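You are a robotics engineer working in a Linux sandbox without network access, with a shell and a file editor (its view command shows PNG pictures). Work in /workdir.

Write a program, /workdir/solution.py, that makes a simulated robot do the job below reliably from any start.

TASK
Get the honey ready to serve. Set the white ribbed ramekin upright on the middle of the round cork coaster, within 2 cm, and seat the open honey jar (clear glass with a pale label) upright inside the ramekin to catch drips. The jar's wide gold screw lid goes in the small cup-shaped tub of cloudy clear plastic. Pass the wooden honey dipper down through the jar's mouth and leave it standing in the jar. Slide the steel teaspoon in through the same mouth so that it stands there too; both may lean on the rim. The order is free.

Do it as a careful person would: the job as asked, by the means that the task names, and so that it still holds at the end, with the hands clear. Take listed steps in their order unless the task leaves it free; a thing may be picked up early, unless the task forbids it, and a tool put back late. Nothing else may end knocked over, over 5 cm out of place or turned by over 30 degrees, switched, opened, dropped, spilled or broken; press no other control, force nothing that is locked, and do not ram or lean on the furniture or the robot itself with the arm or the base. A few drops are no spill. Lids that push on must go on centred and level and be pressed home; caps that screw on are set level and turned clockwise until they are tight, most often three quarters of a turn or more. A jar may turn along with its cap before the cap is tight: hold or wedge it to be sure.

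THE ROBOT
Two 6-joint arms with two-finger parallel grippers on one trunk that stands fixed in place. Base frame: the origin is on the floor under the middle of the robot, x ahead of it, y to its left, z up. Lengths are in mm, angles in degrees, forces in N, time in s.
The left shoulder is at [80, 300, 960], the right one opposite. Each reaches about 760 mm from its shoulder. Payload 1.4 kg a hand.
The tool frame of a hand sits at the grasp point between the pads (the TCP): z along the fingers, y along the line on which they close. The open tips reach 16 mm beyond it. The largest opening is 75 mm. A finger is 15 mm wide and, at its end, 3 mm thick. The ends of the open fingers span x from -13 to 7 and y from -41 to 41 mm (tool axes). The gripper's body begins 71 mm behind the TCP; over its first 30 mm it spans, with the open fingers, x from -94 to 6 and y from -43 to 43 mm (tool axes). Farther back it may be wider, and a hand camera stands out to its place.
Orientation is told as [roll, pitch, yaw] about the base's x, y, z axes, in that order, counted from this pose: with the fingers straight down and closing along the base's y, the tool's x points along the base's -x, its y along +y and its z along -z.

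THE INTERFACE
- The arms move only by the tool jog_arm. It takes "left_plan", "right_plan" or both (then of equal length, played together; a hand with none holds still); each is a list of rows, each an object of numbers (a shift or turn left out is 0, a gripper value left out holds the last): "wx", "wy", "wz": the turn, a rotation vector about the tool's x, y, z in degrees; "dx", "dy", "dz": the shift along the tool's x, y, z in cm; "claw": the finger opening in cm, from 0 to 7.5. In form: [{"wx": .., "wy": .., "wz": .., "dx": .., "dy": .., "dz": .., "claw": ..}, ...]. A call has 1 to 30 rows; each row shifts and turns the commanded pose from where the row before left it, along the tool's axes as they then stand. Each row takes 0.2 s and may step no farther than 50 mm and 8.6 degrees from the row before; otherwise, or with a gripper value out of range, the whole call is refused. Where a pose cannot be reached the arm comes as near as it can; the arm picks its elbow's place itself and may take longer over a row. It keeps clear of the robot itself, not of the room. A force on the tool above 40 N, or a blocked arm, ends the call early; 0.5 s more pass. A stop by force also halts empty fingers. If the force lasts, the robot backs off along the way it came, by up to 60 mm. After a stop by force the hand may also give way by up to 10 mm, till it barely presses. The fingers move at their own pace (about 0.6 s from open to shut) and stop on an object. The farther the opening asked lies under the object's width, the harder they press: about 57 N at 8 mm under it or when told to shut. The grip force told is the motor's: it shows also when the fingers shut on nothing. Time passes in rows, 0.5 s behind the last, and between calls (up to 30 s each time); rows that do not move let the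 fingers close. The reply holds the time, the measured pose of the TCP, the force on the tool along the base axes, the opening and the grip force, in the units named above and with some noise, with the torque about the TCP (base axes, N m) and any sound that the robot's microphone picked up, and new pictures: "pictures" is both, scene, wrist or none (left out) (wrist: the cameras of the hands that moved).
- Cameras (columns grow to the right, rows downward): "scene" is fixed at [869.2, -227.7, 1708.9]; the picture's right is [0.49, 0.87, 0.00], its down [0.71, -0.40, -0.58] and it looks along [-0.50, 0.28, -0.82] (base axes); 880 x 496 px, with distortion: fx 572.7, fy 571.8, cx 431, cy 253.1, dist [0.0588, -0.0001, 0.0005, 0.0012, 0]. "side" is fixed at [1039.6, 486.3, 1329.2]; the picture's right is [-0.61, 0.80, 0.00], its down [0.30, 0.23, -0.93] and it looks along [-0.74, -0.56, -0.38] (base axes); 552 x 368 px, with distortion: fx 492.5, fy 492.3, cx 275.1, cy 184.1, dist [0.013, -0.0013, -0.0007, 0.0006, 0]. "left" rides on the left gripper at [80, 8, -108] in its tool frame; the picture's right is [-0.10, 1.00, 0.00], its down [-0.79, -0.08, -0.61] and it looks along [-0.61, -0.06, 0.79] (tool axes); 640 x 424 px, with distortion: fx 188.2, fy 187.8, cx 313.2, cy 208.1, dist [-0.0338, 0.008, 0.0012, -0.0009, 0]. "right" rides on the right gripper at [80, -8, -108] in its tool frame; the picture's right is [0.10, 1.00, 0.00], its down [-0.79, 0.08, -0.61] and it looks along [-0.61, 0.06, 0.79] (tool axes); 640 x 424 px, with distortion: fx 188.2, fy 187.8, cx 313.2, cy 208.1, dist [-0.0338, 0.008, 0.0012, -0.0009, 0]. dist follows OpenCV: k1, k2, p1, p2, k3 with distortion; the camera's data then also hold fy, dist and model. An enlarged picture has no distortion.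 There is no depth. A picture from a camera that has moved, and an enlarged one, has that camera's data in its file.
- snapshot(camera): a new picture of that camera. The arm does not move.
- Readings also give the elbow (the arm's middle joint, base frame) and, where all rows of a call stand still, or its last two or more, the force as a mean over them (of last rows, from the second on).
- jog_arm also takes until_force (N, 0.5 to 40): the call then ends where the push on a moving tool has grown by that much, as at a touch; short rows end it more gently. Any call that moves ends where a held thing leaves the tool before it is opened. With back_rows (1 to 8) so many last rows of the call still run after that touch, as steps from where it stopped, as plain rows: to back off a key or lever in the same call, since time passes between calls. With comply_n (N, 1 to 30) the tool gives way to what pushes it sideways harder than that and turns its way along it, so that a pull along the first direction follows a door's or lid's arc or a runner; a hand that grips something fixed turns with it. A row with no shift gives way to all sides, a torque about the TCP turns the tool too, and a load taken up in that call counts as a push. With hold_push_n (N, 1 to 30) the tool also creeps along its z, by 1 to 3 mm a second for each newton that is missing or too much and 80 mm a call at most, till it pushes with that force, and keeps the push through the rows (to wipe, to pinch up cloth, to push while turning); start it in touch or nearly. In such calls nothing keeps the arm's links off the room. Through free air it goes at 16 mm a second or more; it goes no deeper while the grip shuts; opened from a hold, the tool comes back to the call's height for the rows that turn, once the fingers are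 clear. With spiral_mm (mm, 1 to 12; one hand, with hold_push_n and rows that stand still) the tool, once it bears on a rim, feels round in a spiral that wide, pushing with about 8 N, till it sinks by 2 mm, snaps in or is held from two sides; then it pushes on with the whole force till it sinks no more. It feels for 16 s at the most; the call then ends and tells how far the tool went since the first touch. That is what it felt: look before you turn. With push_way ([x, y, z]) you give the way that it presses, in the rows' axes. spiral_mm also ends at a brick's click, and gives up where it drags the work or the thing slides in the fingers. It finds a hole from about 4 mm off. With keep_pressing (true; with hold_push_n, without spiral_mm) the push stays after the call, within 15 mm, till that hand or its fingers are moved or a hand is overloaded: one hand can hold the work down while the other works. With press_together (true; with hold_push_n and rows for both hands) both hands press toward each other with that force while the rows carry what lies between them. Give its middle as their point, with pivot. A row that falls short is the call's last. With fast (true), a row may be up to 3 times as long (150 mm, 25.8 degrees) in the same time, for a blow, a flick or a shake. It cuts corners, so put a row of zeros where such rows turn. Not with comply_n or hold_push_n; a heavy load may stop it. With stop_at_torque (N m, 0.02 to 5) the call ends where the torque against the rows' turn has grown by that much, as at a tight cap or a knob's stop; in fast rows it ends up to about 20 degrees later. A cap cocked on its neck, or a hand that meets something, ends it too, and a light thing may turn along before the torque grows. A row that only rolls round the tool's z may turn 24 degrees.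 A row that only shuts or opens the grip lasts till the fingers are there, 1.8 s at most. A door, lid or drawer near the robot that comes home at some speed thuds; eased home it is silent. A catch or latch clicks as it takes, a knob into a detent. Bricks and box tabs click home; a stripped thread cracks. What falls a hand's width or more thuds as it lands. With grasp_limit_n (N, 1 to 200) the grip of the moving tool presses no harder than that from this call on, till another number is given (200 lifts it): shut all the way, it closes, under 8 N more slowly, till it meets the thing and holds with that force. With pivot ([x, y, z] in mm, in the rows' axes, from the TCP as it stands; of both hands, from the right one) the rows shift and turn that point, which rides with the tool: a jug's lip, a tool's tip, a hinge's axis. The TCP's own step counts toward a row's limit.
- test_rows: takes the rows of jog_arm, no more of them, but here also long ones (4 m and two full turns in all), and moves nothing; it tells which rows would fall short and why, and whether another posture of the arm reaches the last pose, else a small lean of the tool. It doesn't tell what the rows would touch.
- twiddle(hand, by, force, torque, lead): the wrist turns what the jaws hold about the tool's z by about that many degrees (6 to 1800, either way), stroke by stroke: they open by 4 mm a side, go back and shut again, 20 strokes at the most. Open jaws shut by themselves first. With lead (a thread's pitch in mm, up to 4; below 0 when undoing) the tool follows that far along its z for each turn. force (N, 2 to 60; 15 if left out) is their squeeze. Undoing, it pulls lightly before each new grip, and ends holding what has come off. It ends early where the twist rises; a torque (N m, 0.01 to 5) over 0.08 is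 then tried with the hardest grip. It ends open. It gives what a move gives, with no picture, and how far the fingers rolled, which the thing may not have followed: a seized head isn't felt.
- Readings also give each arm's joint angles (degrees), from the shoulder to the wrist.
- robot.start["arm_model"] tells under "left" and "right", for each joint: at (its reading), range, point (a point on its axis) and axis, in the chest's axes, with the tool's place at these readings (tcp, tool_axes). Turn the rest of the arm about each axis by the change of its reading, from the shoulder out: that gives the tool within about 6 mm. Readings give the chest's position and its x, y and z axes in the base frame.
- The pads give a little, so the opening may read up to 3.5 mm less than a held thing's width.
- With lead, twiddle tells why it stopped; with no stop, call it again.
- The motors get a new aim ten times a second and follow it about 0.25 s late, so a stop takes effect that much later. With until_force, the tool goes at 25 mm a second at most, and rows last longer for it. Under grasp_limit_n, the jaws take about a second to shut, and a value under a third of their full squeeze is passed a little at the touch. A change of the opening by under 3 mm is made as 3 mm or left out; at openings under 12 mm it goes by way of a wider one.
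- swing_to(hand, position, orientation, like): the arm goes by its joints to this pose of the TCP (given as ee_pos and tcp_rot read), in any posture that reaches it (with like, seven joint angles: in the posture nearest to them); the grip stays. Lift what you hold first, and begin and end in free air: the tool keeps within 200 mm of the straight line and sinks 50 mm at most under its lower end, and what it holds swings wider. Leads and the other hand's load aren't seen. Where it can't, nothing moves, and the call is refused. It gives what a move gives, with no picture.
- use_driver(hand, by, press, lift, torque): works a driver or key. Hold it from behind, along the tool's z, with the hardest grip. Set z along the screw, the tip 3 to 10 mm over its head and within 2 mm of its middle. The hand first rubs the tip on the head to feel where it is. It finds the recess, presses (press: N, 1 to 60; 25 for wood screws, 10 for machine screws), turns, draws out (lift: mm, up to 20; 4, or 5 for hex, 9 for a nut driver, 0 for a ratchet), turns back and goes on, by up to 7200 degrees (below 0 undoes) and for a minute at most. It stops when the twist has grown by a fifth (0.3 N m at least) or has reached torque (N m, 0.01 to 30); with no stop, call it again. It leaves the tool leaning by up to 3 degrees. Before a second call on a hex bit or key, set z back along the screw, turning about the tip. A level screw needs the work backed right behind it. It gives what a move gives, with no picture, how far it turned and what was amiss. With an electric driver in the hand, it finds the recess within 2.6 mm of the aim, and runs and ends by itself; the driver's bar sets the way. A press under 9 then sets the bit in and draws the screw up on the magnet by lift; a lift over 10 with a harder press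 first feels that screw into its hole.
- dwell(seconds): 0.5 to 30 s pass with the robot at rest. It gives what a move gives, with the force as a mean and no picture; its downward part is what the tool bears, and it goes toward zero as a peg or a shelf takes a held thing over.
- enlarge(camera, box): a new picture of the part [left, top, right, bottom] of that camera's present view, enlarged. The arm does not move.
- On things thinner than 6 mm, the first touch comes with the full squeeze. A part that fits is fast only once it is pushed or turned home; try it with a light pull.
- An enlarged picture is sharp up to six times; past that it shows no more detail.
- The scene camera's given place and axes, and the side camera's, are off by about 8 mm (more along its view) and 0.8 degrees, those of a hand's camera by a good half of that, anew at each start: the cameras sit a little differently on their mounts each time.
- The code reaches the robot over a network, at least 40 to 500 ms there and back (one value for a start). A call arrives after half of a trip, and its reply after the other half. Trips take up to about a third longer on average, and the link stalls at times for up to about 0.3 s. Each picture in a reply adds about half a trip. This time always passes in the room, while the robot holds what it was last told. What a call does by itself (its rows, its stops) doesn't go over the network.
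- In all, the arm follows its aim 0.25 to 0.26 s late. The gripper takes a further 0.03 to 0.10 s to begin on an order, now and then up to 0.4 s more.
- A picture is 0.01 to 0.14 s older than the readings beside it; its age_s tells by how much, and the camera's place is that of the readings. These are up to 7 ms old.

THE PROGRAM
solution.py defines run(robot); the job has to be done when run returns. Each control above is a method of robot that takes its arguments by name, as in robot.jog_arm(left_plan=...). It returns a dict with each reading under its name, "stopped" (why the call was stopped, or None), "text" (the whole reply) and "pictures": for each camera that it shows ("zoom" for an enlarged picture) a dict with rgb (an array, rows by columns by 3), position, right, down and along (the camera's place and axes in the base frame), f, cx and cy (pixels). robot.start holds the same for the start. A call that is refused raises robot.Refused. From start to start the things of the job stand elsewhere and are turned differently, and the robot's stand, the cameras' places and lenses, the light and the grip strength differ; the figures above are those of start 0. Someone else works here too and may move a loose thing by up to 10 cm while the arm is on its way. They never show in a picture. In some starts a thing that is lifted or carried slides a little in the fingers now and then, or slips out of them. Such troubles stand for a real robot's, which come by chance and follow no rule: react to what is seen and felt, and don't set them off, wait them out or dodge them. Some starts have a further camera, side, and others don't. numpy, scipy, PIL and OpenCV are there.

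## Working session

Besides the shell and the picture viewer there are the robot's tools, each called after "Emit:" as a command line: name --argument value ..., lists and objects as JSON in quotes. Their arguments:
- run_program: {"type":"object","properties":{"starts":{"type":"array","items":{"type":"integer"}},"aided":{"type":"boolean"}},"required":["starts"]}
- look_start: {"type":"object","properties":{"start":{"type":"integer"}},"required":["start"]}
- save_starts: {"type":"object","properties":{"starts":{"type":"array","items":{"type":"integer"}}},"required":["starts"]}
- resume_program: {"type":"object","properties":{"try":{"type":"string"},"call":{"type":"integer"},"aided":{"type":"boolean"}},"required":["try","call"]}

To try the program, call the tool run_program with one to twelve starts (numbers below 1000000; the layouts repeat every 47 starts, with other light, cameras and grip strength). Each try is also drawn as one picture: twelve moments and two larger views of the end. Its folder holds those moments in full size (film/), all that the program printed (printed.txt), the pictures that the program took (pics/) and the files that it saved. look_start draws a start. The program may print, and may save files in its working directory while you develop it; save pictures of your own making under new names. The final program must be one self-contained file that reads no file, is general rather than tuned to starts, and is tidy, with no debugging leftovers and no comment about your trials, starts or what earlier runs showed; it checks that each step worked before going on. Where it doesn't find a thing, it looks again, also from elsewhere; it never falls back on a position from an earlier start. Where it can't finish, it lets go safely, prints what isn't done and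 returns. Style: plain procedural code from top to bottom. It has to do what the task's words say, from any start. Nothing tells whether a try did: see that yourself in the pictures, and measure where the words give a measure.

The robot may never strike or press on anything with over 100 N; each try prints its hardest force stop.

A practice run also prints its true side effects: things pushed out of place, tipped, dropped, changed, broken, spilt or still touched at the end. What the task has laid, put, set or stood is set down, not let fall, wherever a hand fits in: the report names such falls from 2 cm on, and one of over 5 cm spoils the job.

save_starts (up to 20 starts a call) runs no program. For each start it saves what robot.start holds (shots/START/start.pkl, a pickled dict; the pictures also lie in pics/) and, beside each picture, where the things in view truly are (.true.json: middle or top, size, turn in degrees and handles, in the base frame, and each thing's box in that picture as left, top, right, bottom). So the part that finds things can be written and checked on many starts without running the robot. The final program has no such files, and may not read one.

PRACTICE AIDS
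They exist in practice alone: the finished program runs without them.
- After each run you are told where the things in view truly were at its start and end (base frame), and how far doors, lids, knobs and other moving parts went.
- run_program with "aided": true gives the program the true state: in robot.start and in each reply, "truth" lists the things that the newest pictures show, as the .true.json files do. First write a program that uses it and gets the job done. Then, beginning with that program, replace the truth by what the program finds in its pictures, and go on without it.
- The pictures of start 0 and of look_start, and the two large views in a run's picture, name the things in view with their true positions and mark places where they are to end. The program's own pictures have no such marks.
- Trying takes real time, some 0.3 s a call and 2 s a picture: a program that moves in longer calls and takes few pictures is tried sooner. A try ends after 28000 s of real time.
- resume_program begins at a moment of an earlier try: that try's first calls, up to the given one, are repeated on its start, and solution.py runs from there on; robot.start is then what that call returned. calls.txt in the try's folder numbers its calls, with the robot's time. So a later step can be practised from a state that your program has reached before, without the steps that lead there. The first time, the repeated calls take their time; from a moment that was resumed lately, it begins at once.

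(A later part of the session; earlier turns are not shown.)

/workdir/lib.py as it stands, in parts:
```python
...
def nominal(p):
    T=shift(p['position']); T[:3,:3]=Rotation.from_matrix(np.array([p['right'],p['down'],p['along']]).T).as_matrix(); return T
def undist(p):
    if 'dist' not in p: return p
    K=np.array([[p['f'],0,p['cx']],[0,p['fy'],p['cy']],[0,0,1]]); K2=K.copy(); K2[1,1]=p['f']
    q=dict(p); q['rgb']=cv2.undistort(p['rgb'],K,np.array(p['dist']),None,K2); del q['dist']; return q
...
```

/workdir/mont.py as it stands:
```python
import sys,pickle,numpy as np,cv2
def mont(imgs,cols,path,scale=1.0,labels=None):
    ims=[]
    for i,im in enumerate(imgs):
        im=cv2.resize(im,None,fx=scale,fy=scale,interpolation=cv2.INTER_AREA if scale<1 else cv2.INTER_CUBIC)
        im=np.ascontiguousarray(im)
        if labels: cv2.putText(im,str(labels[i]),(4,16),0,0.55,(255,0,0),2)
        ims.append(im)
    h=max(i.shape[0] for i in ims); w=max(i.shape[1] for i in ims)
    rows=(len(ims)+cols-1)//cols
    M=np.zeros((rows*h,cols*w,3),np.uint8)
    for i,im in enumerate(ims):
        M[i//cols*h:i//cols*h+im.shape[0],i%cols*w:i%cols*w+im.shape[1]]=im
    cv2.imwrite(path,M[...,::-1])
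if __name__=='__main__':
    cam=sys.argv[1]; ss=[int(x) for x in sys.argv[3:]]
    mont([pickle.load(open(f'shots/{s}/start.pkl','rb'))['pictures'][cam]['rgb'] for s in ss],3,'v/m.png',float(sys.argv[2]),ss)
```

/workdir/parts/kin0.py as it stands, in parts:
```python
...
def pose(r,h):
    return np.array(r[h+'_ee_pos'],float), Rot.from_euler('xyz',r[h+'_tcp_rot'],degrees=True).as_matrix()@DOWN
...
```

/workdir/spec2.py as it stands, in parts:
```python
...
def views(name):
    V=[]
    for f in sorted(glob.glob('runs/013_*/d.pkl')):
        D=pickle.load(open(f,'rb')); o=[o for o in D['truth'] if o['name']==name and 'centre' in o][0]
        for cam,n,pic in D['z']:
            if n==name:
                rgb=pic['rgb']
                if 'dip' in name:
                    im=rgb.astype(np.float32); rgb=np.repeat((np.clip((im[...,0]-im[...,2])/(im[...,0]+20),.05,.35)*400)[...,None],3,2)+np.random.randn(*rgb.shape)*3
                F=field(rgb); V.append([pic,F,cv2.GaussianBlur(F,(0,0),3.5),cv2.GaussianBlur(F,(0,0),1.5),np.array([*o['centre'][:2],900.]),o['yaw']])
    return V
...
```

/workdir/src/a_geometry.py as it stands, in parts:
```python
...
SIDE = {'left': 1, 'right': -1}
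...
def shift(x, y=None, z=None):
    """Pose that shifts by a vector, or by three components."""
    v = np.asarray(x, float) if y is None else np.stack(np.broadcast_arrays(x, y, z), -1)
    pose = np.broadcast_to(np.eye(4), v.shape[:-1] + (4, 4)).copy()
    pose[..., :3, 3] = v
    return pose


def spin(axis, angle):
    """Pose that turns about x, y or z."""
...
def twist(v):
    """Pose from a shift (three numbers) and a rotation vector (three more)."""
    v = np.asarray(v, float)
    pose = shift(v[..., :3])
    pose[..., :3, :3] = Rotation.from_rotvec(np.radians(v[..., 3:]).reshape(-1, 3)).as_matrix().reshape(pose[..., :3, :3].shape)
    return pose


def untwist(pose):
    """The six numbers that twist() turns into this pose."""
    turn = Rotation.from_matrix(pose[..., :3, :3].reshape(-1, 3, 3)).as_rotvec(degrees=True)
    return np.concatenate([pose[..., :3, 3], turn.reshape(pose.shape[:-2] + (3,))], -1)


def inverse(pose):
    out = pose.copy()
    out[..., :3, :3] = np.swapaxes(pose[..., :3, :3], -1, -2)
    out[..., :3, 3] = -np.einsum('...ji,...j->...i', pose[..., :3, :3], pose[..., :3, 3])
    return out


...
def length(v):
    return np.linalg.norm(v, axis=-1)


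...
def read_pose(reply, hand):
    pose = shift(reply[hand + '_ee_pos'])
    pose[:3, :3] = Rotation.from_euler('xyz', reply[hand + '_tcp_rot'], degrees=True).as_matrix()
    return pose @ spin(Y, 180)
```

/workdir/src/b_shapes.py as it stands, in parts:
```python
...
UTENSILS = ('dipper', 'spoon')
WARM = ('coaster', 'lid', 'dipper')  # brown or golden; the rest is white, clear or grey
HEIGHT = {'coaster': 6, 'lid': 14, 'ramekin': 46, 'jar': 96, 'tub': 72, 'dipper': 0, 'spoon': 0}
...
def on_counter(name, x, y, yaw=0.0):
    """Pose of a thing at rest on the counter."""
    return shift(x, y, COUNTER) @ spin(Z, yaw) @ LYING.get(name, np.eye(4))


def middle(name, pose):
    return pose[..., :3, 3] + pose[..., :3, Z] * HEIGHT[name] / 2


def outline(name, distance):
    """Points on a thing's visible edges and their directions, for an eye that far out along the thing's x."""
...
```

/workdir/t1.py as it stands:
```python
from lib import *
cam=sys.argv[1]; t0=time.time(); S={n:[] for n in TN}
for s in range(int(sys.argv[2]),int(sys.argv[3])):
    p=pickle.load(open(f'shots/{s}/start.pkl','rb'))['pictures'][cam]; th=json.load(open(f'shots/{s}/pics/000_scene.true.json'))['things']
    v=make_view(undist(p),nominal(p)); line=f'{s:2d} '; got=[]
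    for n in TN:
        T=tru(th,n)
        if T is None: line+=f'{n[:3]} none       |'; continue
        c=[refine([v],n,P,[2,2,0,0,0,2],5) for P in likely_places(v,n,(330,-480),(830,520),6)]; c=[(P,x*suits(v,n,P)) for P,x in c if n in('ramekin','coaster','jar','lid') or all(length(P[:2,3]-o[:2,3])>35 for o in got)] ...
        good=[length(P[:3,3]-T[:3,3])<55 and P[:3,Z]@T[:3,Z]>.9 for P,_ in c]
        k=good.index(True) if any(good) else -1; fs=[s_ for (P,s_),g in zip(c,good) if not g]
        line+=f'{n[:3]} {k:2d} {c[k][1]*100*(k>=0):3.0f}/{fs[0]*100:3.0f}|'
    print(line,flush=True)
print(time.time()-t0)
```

View /workdir/v/m.png

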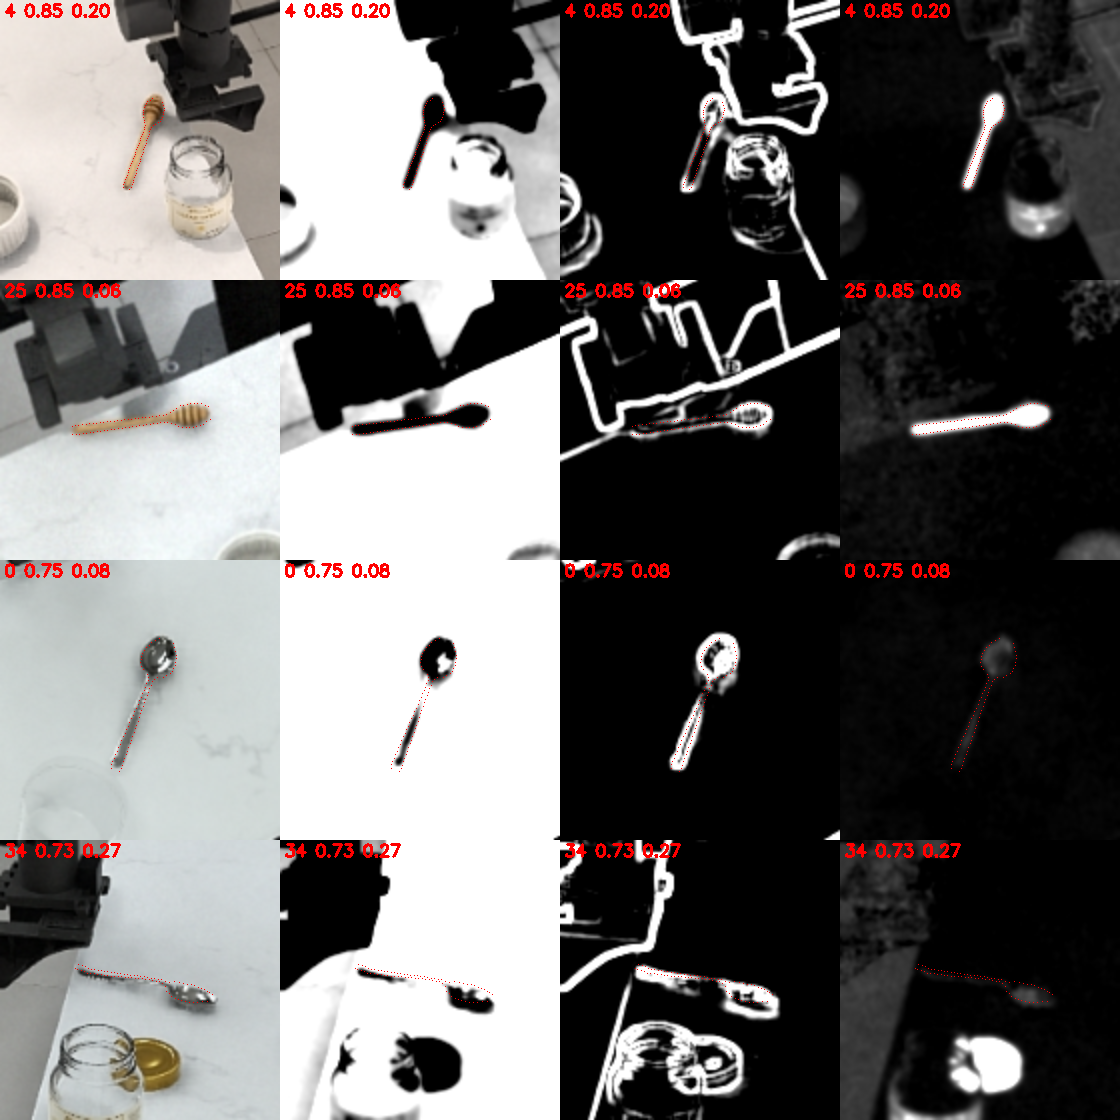

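```bash
cd /workdir && cat > src/c_vision.py <<'EOF'


# ---------------------------------------------------------------- matching shapes to pictures

RANDOM = np.random.default_rng(0)


def edge_field(grey):
    """Edge direction (as a doubled angle) times its strength relative to the surroundings."""
    grey = cv2.GaussianBlur(grey, (0, 0), 1.0)
    gx, gy = cv2.Sobel(grey, cv2.CV_32F, 1, 0), cv2.Sobel(grey, cv2.CV_32F, 0, 1)
    energy = gx * gx + gy * gy + 1e-3
    noise = np.quantile(energy[::3, ::3], 0.3) + 0.3
    weight = 1 / np.sqrt(energy * (cv2.GaussianBlur(energy, (0, 0), 5) + 8 * noise))
    return np.dstack([(gx * gx - gy * gy) * weight, 2 * gx * gy * weight]).astype(np.float32)


def make_view(picture, pose, target):
    """An undistorted picture of the target point from this camera pose, with maps (0 to 1) of what it shows."""
    scale = picture['f'] / length(target - pose[:3, 3])  # pixels for a millimetre
    rgb = picture['rgb'].astype(np.float32)
    some = rgb[::4, ::4].reshape(-1, 3)
    white = np.median(some[some.sum(1) >= np.quantile(some.sum(1), 0.75)], axis=0)
    tint = cv2.GaussianBlur(rgb / (white + 1), (0, 0), 1.0)
    red, green, blue = cv2.split(tint)
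    warm = np.clip(np.minimum(red - blue, 3 * (red - green) + 0.15) / (red + 0.15) / 0.2, 0, 1)
    pale = np.clip(1.3 - np.ptp(tint, axis=2) / (tint.max(2) + 0.15) / 0.17, 0, 1)
    wide, narrow = (np.ones((2 * int(mm * scale + 0.5) + 1,) * 2, np.uint8) for mm in (16, 1.5))
    odd = np.maximum(cv2.morphologyEx(np.minimum(green, 1), cv2.MORPH_BLACKHAT, wide) - 0.05,
                     cv2.morphologyEx(green, cv2.MORPH_GRADIENT, narrow))
    lens = np.array([[picture['f'], 0, picture['cx']], [0, picture['f'], picture['cy']], [0, 0, 1]])
    return {'pose': pose, 'lens': lens, 'scale': scale, 'rgb': rgb, 'edges': {}, 'warm': warm, 'pale': pale,
            'steel': np.clip((odd - 0.06) / 0.1, 0, 1) * np.minimum(2 * pale, 1),
            'bare': np.clip((green - 0.5) / 0.2, 0, 1) * pale, 'clear': np.ones_like(green)}


def pixels(view, poses, points):
    """Where points, given in the frames of these poses, lie in the picture."""
    camera = (view['lens'] @ (inverse(view['pose']) @ poses)[..., :3, :]).astype(np.float32)
    p = camera[..., :3] @ np.asarray(points, np.float32).T + camera[..., 3:]
    depth = np.maximum(p[..., 2, :], 1)
    return p[..., 0, :] / depth, p[..., 1, :] / depth


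def sample(image, u, v):
    rows = (-1, max(u.shape))
    return cv2.remap(image, u.reshape(rows), v.reshape(rows), cv2.INTER_LINEAR).reshape(u.shape + image.shape[2:])


def share(view, kind, poses, points):
    """Mean of one of the view's maps over these points."""
    return sample(view[kind], *pixels(view, poses, points)).mean(-1)


def edges(view, warm, blur):
    """The view's edge field, for warm or for pale things, blurred by that many millimetres."""
    key = (warm, round(2 * blur * view['scale']) / 2)
    if key not in view['edges']:
        if key[1] == 0:
            view['edges'][key] = edge_field(view['rgb'][..., 2] + 0 if warm else view['rgb'].mean(2))
        else:
            view['edges'][key] = cv2.GaussianBlur(edges(view, warm, 0), (0, 0), key[1])
    return view['edges'][key]


def edge_match(view, poses, points, ways, field):
    """Mean strength of the picture's edges along the given ones, and the weight of each point in it."""
    u, v = pixels(view, poses, points)
    du, dv = pixels(view, poses, points + ways)
    du, dv = du - u, dv - v
    found = sample(field, u, v)
    along = (found[..., 0] * (dv * dv - du * du) - found[..., 1] * 2 * du * dv) / (du * du + dv * dv + 1e-6)
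    seen = sample(view['clear'], u, v)
    weight = seen / np.maximum(seen.sum(-1, keepdims=True), 0.6 * len(points))
    return (np.tanh(1.5 * along) * weight).sum(-1), weight


def match(view, name, poses, blur=0.5):
    """How well the picture shows the thing at each of the poses (0 to 1); blur makes near misses count."""
    eye = np.einsum('...ji,...j->...i', poses[..., :3, :3], view['pose'][:3, 3] - poses[..., :3, 3])
    if name != 'spoon':
        poses = poses @ spin(Z, np.degrees(np.arctan2(eye[..., 1], eye[..., 0])))
    points, ways = outline(name, np.mean(length(eye[..., :2])))
    score, weight = edge_match(view, poses, points, ways, edges(view, LOOK[name] == 'warm', blur))
    centre = np.array([0, 0, HEIGHT[name] / 2])
    inside = sample(view[LOOK[name]], *pixels(view, poses, (points - centre) * [1, 0.55, 0.93] + centre))
    return score * (inside * weight).sum(-1) / (weight.sum(-1) + 1e-6)


def suits(view, name, poses):
    """From 0 to 1: a lying utensil stands out from bare counter all round it; the counter shows through the tub."""
    if name == 'tub':
        return share(view, 'bare', poses, [[x, y, z] for x in (-20, 20) for y in (-20, 20) for z in (5, 35)])
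    if name not in UTENSILS:
        return 1
    beside = [[3, side * y, z] for y, z in ((14, -62), (14, -48), (14, -25), (14, 0), (25, 46)) for side in (-1, 1)]
    beside += [[3, 0, -82], [-3, 0, 83]]
    around = share(view, 'bare', poses, beside) * (1 - 0.7 * share(view, LOOK[name], poses, beside))
    handle = share(view, LOOK[name], poses, [[3, 0, -64], [3, 0, -48], [1, 0, -30], [-2, 0, -12], [-4, 0, 8]])
    head = np.minimum(*(share(view, LOOK[name], poses, [[-2, y, z] for z in (41, 48, 55)]) for y in (-7, 7)))
    return np.minimum(around / 0.8, 1) * handle * np.minimum(head / 0.8, 1)


def climb(score, spread, rounds=8):
    """The six numbers (see twist) that score best, sought by sampling ever closer round the best ones."""
    best, shape = np.zeros(6), np.eye(6)
    for blur in np.geomspace(2.0, 0.5, rounds):
        tries = best + RANDOM.standard_normal((160, 6)) @ shape.T
        top = tries[np.argsort(-score(tries * spread, blur))[:16]]
        steps = top - (best + top.mean(0)) / 2
        shape = np.linalg.cholesky(0.8 * steps.T @ steps / len(top) + 0.2 * shape @ shape.T)
        best = top[:8].mean(0)
    return best * spread


def refine(views, name, pose, spread, rounds=8):
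    """The pose near this one (spread: mm and degrees along the base axes) that fits the views best, and its score."""
    centre = middle(name, pose)

    def moved(v):
        return shift(centre) @ twist(v) @ shift(-centre) @ pose

    best = moved(climb(lambda v, blur: sum(match(view, name, moved(v), blur) for view in views), np.array(spread), rounds))
    return best, np.mean([match(view, name, best) for view in views])


def likely_places(view, name, low, high, count):
    """The best distinct poses for a thing at rest on the counter between two corners."""
    x, y = (a.ravel() for a in np.meshgrid(np.arange(low[0], high[0], 4.0), np.arange(low[1], high[1], 4.0)))
    poses = on_counter(name, x, y)
    if name in UTENSILS:
        around = [[0, 20 * np.cos(a), 20 * np.sin(a)] for a in np.arange(8) * np.pi / 4]
        thin = share(view, LOOK[name], poses, [[-3, 0, 0]]) * share(view, 'bare', poses, around)
        keep = np.argsort(-thin)[:1000]
        poses = on_counter(name, x[keep], y[keep], np.arange(0, 360, 4.0)[:, None])
        fit = np.concatenate([suits(view, name, part) for part in np.array_split(poses, 15)])
        poses = poses.reshape(-1, 4, 4)[np.argsort(-fit.ravel())[:3000]]
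    parts = np.array_split(poses, len(poses) // 3000 + 1)
    score = np.concatenate([match(view, name, part, 1.8) * suits(view, name, part) for part in parts])
    places = []
    for _ in range(count):
        places.append(poses[score.argmax()])
        score[(length(poses[:, :3, 3] - places[-1][:3, 3]) < 25) & (poses[:, :3, Z] @ places[-1][:3, Z] > 0.9)] = -1
    return places
EOF
python - <<'EOF'
s=open('src/b_shapes.py').read()
s=s.replace("WARM = ('coaster', 'lid', 'dipper')  # brown or golden; the rest is white, clear or grey","LOOK = {'coaster': 'warm', 'lid': 'warm', 'ramekin': 'pale', 'jar': 'pale', 'tub': 'pale', 'dipper': 'warm', 'spoon': 'steel'}")
open('src/b_shapes.py','w').write(s)
s=open('t1.py').read().replace("make_view(undist(p),nominal(p))","make_view(undist(p),nominal(p),[550,0,900])").replace("if not g]","if not g]+[0]"); open('t1.py','w').write(s)
EOF
(OMP_NUM_THREADS=1 python t1.py scene 0 24 > v/a.txt &  OMP_NUM_THREADS=1 python t1.py scene 24 48 > v/b.txt; wait); cat v/a.txt v/b.txt | cut -c1-3,34-48,63-200
```

```text
 0 jar  0  70/ 48||tub  0  62/ 36|dip  0  93/  5|spo  0  61/ 35|
 1 jar  0  64/ 50||tub  0  61/ 50|dip  0  89/ 14|spo  0  71/ 52|
 2 jar  0  61/ 38||tub  0  53/ 53|dip  0  65/ 16|spo  0  85/ 28|
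 3 jar  0  50/ 39||tub  0  54/ 33|dip  0  87/ 22|spo  0  84/ 39|
 4 jar  0  48/ 35||tub  0  62/ 32|dip  0  84/ 14|spo  0  82/ 31|
 5 jar  0  61/ 49||tub  0  46/ 38|dip  0  89/  9|spo  0  77/ 57|
 6 jar  0  57/ 39||tub  0  49/ 39|dip -1   0/  8|spo  0  90/ 26|
 7 jar  0  52/ 40||tub  0  53/ 50|dip  0  96/  9|spo  0  73/ 60|
 8 jar  0  65/ 39||tub  0  73/ 44|dip  0  96/  9|spo  0  76/ 44|
 9 jar  0  49/ 35||tub  0  61/ 35|dip  0  88/ 17|spo  0  81/ 56|
10 jar  0  60/ 40||tub  0  56/ 39|dip -1   0/ 13|spo  0  43/ 15|
11 jar  0  57/ 42||tub  1  47/ 51|dip  0  97/ 11|spo  0  75/ 36|
12 jar  0  66/ 27||tub  0  56/ 35|dip  0  94/ 10|spo  0  31/ 27|
13 jar  0  53/ 41||tub  0  69/ 52|dip  0  94/ 13|spo  0  55/ 42|
14 jar  0  64/ 43||tub  2  38/ 47|dip  0  95/ 15|spo -1   0/ 40|
15 jar  0  70/ 42||tub  0  56/ 46|dip -1   0/ 11|spo  0  76/ 49|
16 jar  0  59/ 36||tub  0  51/  0|dip  0  90/  8|spo  0  67/ 49|
17 jar  0  43/ 35||tub  0  65/ 41|dip  0  63/ 13|spo  0  89/ 19|
18 jar  0  61/ 44||tub  0  49/ 32|dip  0  96/  9|spo  0  74/ 60|
19 jar  0  71/ 39||tub  0  54/ 41|dip  0  98/ 16|spo  0  75/ 64|
20 jar  0  55/ 31||tub  0  57/ 35|dip  0  94/ 11|spo  0  41/ 23|
21 jar  0  58/ 39||tub  0  59/ 47|dip  0  88/ 19|spo  0  77/ 31|
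22 jar  0  50/ 40||tub  0  58/ 49|dip  0  96/ 12|spo  0  71/ 44|
23 jar  0  62/ 48||tub  1  46/ 56|dip  0  84/ 10|spo  0  85/ 49|
27.
24 jar  0  62/ 47||tub  2  38/ 45|dip  0  97/ 16|spo  0  86/ 43|
25 jar  0  56/ 55||tub  0  48/  0|dip  0  85/ 11|spo  0  75/ 34|
26 jar  0  60/ 48||tub  1  55/ 57|dip  0  93/ 37|spo  0  69/ 33|
27 jar  0  58/ 33||tub  0  41/ 35|dip  0  34/ 25|spo  0  85/ 37|
28 jar  0  52/ 33||tub  0  37/ 35|dip  0  93/  9|spo  0  63/ 22|
29 jar  0  51/ 39||tub  1  40/ 48|dip  0  93/ 15|spo  0  85/ 20|
30 jar  0  57/ 36||tub  0  61/ 38|dip  0  97/ 12|spo  0  86/ 23|
31 jar  0  40/ 33||tub  0  58/ 34|dip  0  88/ 15|spo  0  70/ 36|
32 jar  0  63/ 54||tub  0  66/ 43|dip  0  91/  8|spo  0  64/ 58|
33 jar  0  61/ 51||tub  0  50/ 38|dip  0  80/ 15|spo  0  88/ 40|
34 jar  0  41/ 33||tub  0  68/ 32|dip  0  96/ 13|spo  0  48/ 42|
35 jar  0  54/ 36||tub  0  70/ 37|dip  0  93/ 10|spo  0  72/ 43|
36 jar  0  51/ 37||tub  0  63/ 35|dip  1  12/ 12|spo  0  83/ 37|
37 jar  0  50/ 35||tub  0  56/ 30|dip  0  95/ 10|spo  0  81/ 19|
38 jar  0  52/ 34||tub  0  42/ 32|dip  0  44/  9|spo  0  81/ 35|
39 jar  1  38/ 41||tub  0  45/ 41|dip  0  34/ 10|spo  0  56/ 45|
40 jar  0  59/ 41||tub  0  52/ 48|dip  0  92/ 12|spo  0  49/ 40|
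41 jar  0  49/ 42||tub  0  52/ 49|dip -1   0/  7|spo  0  64/ 16|
42 jar  0  47/ 26||tub  0  50/ 31|dip  0  47/ 18|spo  0  89/ 16|
43 jar  0  70/ 43||tub  0  58/ 43|dip  4   5/ 11|spo -1   0/ 34|
44 jar  0  68/ 39||tub  0  56/ 39|dip  0  11/  7|spo  0  85/ 43|
45 jar  0  67/ 40||tub  0  41/ 39|dip  0  80/ 16|spo  0  89/ 39|
46 jar  0  49/ 31||tub -1   0/ 28|dip -1   0/ 19|spo  0  82/ 21|
47 jar  0  67/ 37||tub  0  59/ 46|dip  0  88/ 10|spo  0  79/ 50|
28.
```

```bash
cd /workdir && cat > t4.py <<'EOF'
from lib import *
def fingers(k):
    P=[];W=[]
    for s in(-1,1):
        line=np.array([(k[0],37.5,-20),(k[1],37.5,k[5]),(6,37.5,k[4]),(6,37.5+k[2],k[4]),(6,37.5+k[6],-2),(6,37.5+k[3],-20)])*[1,s,1]
        for a,b,n in zip(line,line[1:],(10,5,3,5,5)):
            P+=[a+(b-a)*(i+.5)/n for i in range(n)]; W+=[(b-a)/length(b-a)]*n
    return np.array(P),np.array(W)
V=[]
for f in sorted(glob.glob('runs/013_*/d.pkl')):
    D=pickle.load(open(f,'rb'))
    for h in SIDE:
        vs=[]
        for hh,w,z,(p,R),t in D['hand']:
            if hh!=h: continue
            T=shift(p); T[:3,:3]=R; M=inverse(T)@nominal(z); v=make_view(z,M,np.zeros(3)); vs.append({k:v[k] for k in('pose','lens','scale','rgb','edges','clear')})
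        V.append(vs[1::2])
print(V[0][0]['pose'],V[1][0]['pose'],V[2][0]['pose'])
k=np.array([-33,-8,3,7,16,16,5.])
def val(vs,d,k,blur=.4): 
    P,W=fingers(k); return np.mean([edge_match(v,shift(d),P,W,edges(v,False,blur))[0] for v in vs],0)
for it in range(3):
    ds=[climb(lambda d,b:val(vs,d[:,:3],k,b*.8),np.array([5,5,5,0,0,0]),12)[:3] for vs in V]
    print(k,np.mean(ds,0),np.std(ds,0),np.mean([val(vs,d,k) for vs,d in zip(V,ds)]))
    for i in (0,1,2,3,5,6):
        st=np.array([-3,-1.5,-.7,-.3,0,.3,.7,1.5,3]); k[i]+=st[np.argmax([np.mean([val(vs,d,k+np.eye(7)[i]*s) for vs,d in zip(V,ds)]) for s in st])]
ims=[]
for vs,d in zip(V,ds):
    print(d,[ (climb(lambda d,b:val([v],d[:,:3],k,b*.8),np.array([5,5,5,0,0,0]),12)[:3]-d).round(1) for v in vs],val(vs,d,k).round(2))
    im=cv2.resize(vs[0]['rgb'].astype(np.uint8),None,fx=2,fy=2)
    for u,w in zip(*pixels(vs[0],shift(d),fingers(k)[0])): cv2.circle(im,(int(2*u+1),int(2*w+1)),1,(255,0,0),-1)
    ims.append(im[600:,300:950])
mont(ims[:8],2,'v/m.png')
EOF
python t4.py
```

```text
[[  -0.1    -0.79   -0.61   80.23]
 [   1.     -0.08   -0.06    7.59]
 [   0.     -0.61    0.79 -107.51]
 [   0.      0.      0.      1.  ]] [[   0.1    -0.79   -0.61   78.97]
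 [   1.      0.08    0.06   -8.51]
 [   0.     -0.61    0.79 -108.08]
 [   0.      0.      0.      1.  ]] [[  -0.1    -0.79   -0.61   79.76]
 [   1.     -0.08   -0.06    8.54]
 [   0.     -0.61    0.79 -108.3 ]
 [   0.      0.      0.      1.  ]]
[-33.  -8.   3.   7.  16.  16.   5.] [ 0.25 -0.05  0.3 ] [4.8  3.56 3.95] 0.75483376
[-33.   -7.3   0.    4.   16.   13.    2. ] [-0.48 -0.25  0.29] [7.06 4.9  5.77] nan
[-36.  -10.3   0.    1.   16.   10.   -1. ] [-1.71  1.02  2.61] [4.66 4.82 6.7 ] nan
[-1.39 -5.39 -4.68] [array([ -0.3,  18.3, -12.9]), array([ 7. , -2.7, -2. ])] nan
[-5.03 -1.77  7.48] [array([13.9, -1.1, -1.9]), array([ 10.5,   3.5, -14.1])] nan
[-8.1   0.41 -1.37] [array([-1.6, -3. ,  5.2]), array([6.3, 0.7, 4.2])] nan
[-10.57   2.55 -11.02] [array([11.9, -0.4,  6.9]), array([10.1, -1.1,  9.5])] nan
[ 1.68 -4.33 10.92] [array([ -6.4,  12.1, -12.3]), array([ 9.9,  7.2, -7.4])] nan
[ 0.57  8.21 -8.82] [array([  2.1, -13.4,   6.2]), array([-0.1, -8.8, 10.3])] nan
[2.13 6.61 3.28] [array([ -0.9, -10.5,  -2.9]), array([-1.6, -8.2, -4.4])] nan
[-3.47  2.89  4.17] [array([1.3, 2.3, 1.2]), array([-14.6,  -0.6,  -5.1])] nan
[ 8.12 -2.5  14.49] [array([ 4.2, -5. ,  6. ]), array([ -9.6,   2.9, -15.7])] nan
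[-7.08 -0.41  6.49] [array([ 8.2,  1.4, -9.6]), array([ 9. , -8.9, -4.5])] nan
[-1.54 -0.62  7.04] [array([ 6.5, -0.8, -7.8]), array([ 3.5, -3.5, -6. ])] nan
[ 0.4  -2.96 -1.83] [array([-18.1,   4.9,  -2.5]), array([10.2, -0.9, -2.6])] nan
[-0.74 -3.16  8.98] [array([ 1.3,  9.1, -6.9]), array([  5.9,   9.1, -10.2])] nan
[-6.5   1.    2.34] [array([14.8, -5.6, -2.9]), array([ 8.5,  4.9, -4. ])] nan
[2.39 2.48 2.51] [array([-2.3, -8.5, -1. ]), array([-2.7, -4.1, -3.6])] nan
[ 1.7  13.37  1.71] [array([-0.5, -5.6,  1.4]), array([ -7.4, -16.6,   1.8])] nan/workdir/t4.py:7: RuntimeWarning: invalid value encountered in divide
  P+=[a+(b-a)*(i+.5)/n for i in range(n)]; W+=[(b-a)/length(b-a)]*n
```

View /workdir/v/m.png

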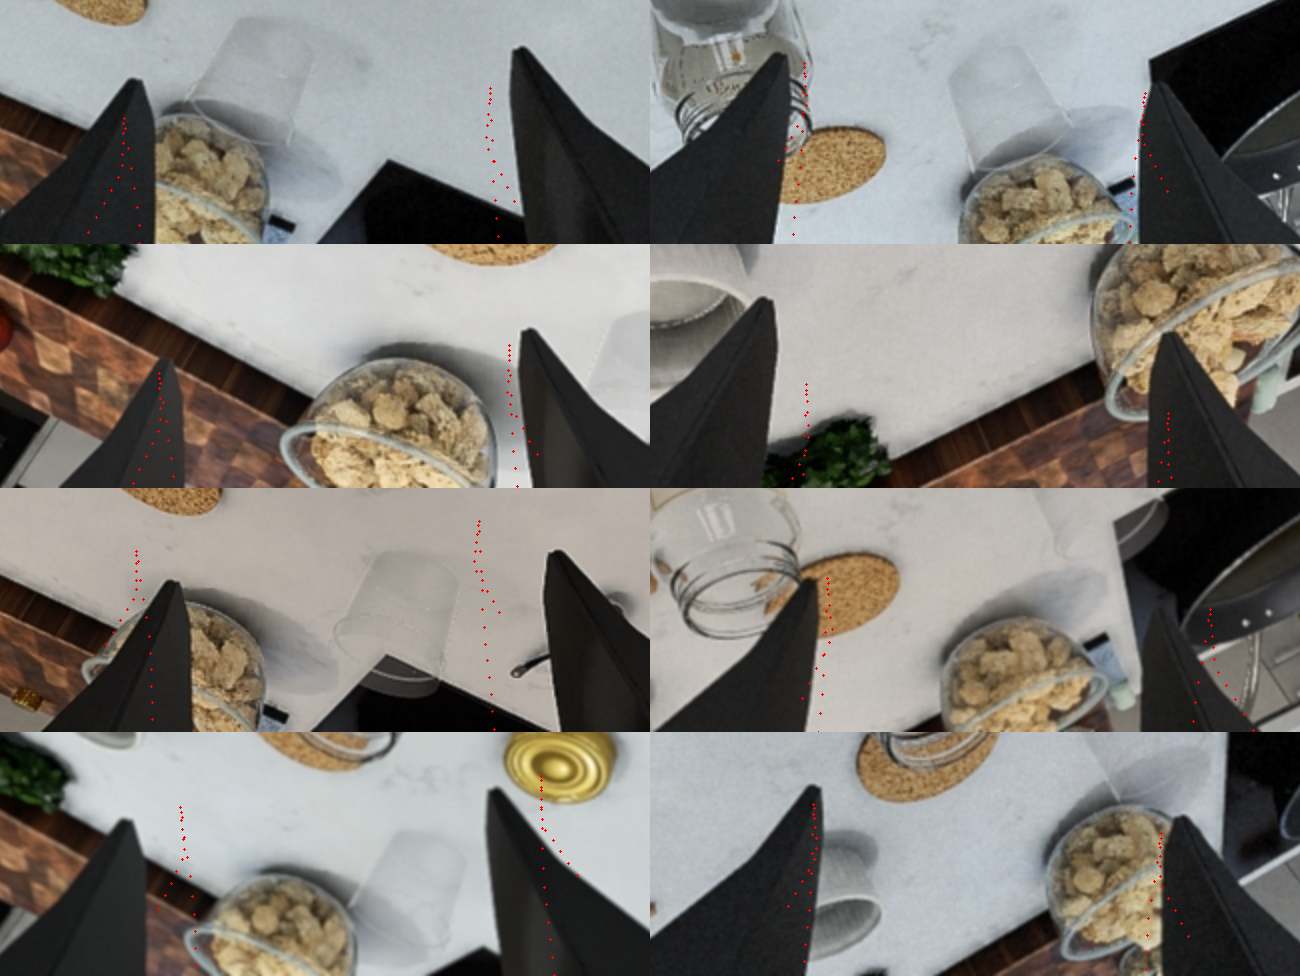

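```bash
cd /workdir && cat > t4.py <<'EOF'
from lib import *
for h in SIDE:
    M=[]
    for s in range(60):
        S=pickle.load(open(f'shots/{s}/start.pkl','rb')); M.append(untwist(inverse(read_pose(S,h))@nominal(S['pictures'][h])))
    print(h,np.mean(M,0),np.std(M,0)); globals()['M'+h]=twist(np.mean(M,0))
rows=[];ims=[];tips=[]
for f in sorted(glob.glob('runs/013_*/d.pkl')):
    D=pickle.load(open(f,'rb'))
    for h in SIDE:
        zs=[z for hh,w,z,_,t in D['hand'] if hh==h]; g=cv2.GaussianBlur(np.max([z['rgb'].mean(2) for z in zs],0),(0,0),.7); z=zs[0]; M=globals()['M'+h]
        m=(g<95).astype(np.uint8); m[:280]=0; n,lab=cv2.connectedComponents(m); out=[]
        for u0,s in ((195,-1),(440,1)):
            L=lab==lab[420,u0]; v0=np.where(L.any(1))[0][0]; 
            def back(u,v,axis,val):
                d=M[:3,:3]@[(u-z['cx'])/z['f'],(v-z['cy'])/z['f'],1]; return M[:3,3]+d*(val-M[axis,3])/d[axis]
            us=np.where(L[v0+1])[0]; out.append((s,L,v0,np.array([(us.mean()-z['cx'])/z['f'],(v0-.5-z['cy'])/z['f'],1])@M[:3,:3].T))
        # tips at y=+-39 -> midpoint
        a,b=out[0][3],out[1][3]; t=np.linalg.lstsq(np.stack([-a,b],1),[0,78,0],rcond=None)[0]; mid=M[:3,3]+(a*t[0]+b*t[1])/2; tips.append(mid)
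        M=shift([6,0,16]-mid)@M; r=[]
        for s,L,v0,_ in out:
            for dv in (2,6,12,20,30,40,55,70):
                us=np.where(L[min(v0+dv,423)])[0]; i,o=(us[-1]+.5,us[0]-.5)[::-s]
                r.append([*back(i,v0+dv,1,37.5*s)*[1,s,1],*back(o,v0+dv,0,6)*[1,s,1]])
        rows+=[r[:8],r[8:]]
print(np.array(tips).round(1)); print(np.mean(tips,0)); print(np.median(rows,0)); print(np.median(np.abs(rows-np.median(rows,0)),0))
EOF
python t4.py
```

```text
left [  79.78    7.87 -107.72  -28.44  -31.36   91.77] [0.51 0.5  0.13 0.06 0.06 0.06]
right [  79.82   -7.65 -108.17  -30.56  -27.72   81.1 ] [0.99 0.98 0.36 0.06 0.06 0.05]Traceback (most recent call last):
  File "/workdir/t4.py", line 23, in <module>
    us=np.where(L[min(v0+dv,423)])[0]; i,o=(us[-1]+.5,us[0]-.5)[::-s]
                ~^^^^^^^^^^^^^^^^
IndexError: index 423 is out of bounds for axis 0 with size 422
```

```bash
cd /workdir && sed -i 's/423/421/; s/lab\[420,u0\]/lab[418,u0]/' t4.py && python t4.py
```

```text
left [  79.78    7.87 -107.72  -28.44  -31.36   91.77] [0.51 0.5  0.13 0.06 0.06 0.06]
right [  79.82   -7.65 -108.17  -30.56  -27.72   81.1 ] [0.99 0.98 0.36 0.06 0.06 0.05]
[[ 11.1  -0.3  14.5]
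 [  9.   -2.9  15.2]
 [  0.2   2.9  17.2]
 [ 12.9  -3.1   7.2]
 [  7.8   6.9  13.5]
 [ -3.4   1.8  21.2]
 [  7.2  -4.3  18.3]
 [  7.2   3.4  19.1]
 [  8.5  -0.2  18.2]
 [ 72.5 -12.1 -80.2]
 [  6.5  -0.9  11.3]
 [  5.5  -2.4  18.1]
 [ 45.9 -13.2 -34.8]
 [  8.8   5.3  21.2]
 [  8.3  -2.   16. ]
 [  1.    0.1  15.3]]
[13.06 -1.29  6.96]
[[  4.99  37.5   15.68   6.    40.31  13.99]
 [  2.93  37.5   15.81   6.    40.89  10.87]
 [ -0.16  37.5   15.82   6.    41.66   6.32]
 [ -3.96  37.5   15.56   6.    42.68   0.73]
 [ -7.3   37.5   12.57   6.    43.87  -5.54]
 [-10.41  37.5    9.46   6.    45.23 -11.48]
 [-14.97  37.5    5.07   6.    48.46 -19.33]
 [-18.85  37.5   -0.34   6.    51.38 -26.8 ]]
[[0.37 0.   0.56 0.   0.18 0.53]
 [0.36 0.   0.47 0.   0.22 0.66]
 [0.42 0.   0.46 0.   0.25 0.69]
 [0.56 0.   0.7  0.   0.21 0.96]
 [0.52 0.   0.8  0.   0.18 1.21]
 [0.63 0.   1.12 0.   0.35 1.49]
 [1.02 0.   1.29 0.   0.63 1.73]
 [1.03 0.   1.33 0.   0.98 2.12]]
```

```bash
cd /workdir && cat >> src/b_shapes.py <<'EOF'


def finger_outline():
    """Points and directions along the open fingers' edges as the hand's own camera sees them."""
    edge = np.array([(-19, 37.5, -0.3), (-15, 37.5, 5), (-4.5, 37.5, 15.7), (6, 37.5, 15.9), (6, 40, 16), (6, 45.2, -11.5), (6, 51.4, -27)])
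    along = np.array([0, 3, 10, 17, 20, 30, 35])
    line = np.stack([np.interp(np.arange(36), along, column) for column in edge.T], -1)
    line = np.stack([line, line * [1, -1, 1]])
    ways = (line[:, 1:] - line[:, :-1]).reshape(-1, 3)
    return (line[:, 1:] + line[:, :-1]).reshape(-1, 3) / 2, ways / length(ways)[:, None]
EOF
cat > t4.py <<'EOF'
from lib import *
ims=[]
for f in sorted(glob.glob('runs/013_*/d.pkl')):
    D=pickle.load(open(f,'rb')); S=pickle.load(open('shots/'+f.split('start')[1].split('/')[0]+'/start.pkl','rb'))
    for h in SIDE:
        M=inverse(read_pose(S,h))@nominal(S['pictures'][h]); zs=[z for hh,w,z,_,t in D['hand'] if hh==h]; P,W=finger_outline(); out=[]
        for sub in (zs[:3],zs[1:]):
            v=make_view(dict(sub[0],rgb=np.max([z['rgb'] for z in sub],0)),M,np.zeros(3))
            f_=lambda d,b: edge_match(v,twist(d),P,W,edges(v,False,b))[0]
            g=np.stack(np.meshgrid(*[np.arange(-14,15,2.)]*3,0,0,0),-1).reshape(-1,6); d0=g[f_(g,1.5).argmax()]
            d=d0+climb(lambda d,b:f_(d0+d,b*.7),np.array([2,2,2,0,0,0]),10); out+=[d[:3].round(1),round(float(f_(d,.4)),2)]
        print(*out)
        im=cv2.resize(v['rgb'].astype(np.uint8),None,fx=2,fy=2)
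        for u,w in zip(*pixels(v,twist(d),P)): cv2.circle(im,(int(2*u+1),int(2*w+1)),1,(255,0,0),-1)
        ims.append(im[600:,300:950])
mont(ims[8:],2,'v/m.png',.7)
EOF
python t4.py
```

```text
[ 5.1 -1.4 -1.2] 0.98 [ 5.1 -1.4 -1.3] 0.98
[ 2.3 -3.8  0.3] 0.97 [ 2.4 -3.9  0.1] 0.98
[-5.2  3.1  1.3] 0.96 [-5.3  3.2  1.4] 0.98
[ 7.6 -2.7 -8.2] 0.98 [ 7.6 -2.7 -8.3] 0.98
[ 1.4  6.8 -1.9] 0.97 [ 1.4  6.8 -1.9] 0.98
[-10.4   3.2   6.3] 0.97 [-10.3   3.2   6.2] 0.97
[ 0.8 -4.3  2.6] 0.97 [ 0.9 -4.4  2.5] 0.98
[0.9 4.6 3.3] 0.97 [1.  4.6 3.3] 0.98
[ 2.9 -0.2  2.6] 0.98 [ 2.9 -0.2  2.7] 0.98
[-6.7 -5.   4.3] 0.98 [-6.7 -5.   4.4] 0.98
[ 0.7 -0.8 -4.3] 0.95 [ 0.7 -0.8 -4.4] 0.95
[ 0.2 -1.8  1.9] 0.98 [ 0.2 -1.8  2. ] 0.98
[-4.9 -3.5 -1. ] 0.95 [-4.9 -3.5 -1.3] 0.98
[3.1 5.9 6.9] 0.97 [3.1 5.9 6.9] 0.97
[ 1.8 -2.   0.4] 0.96 [ 1.8 -2.   0.5] 0.97
[-6.4  0.1 -0.7] 0.98 [-6.4  0.1 -0.7] 0.98
```

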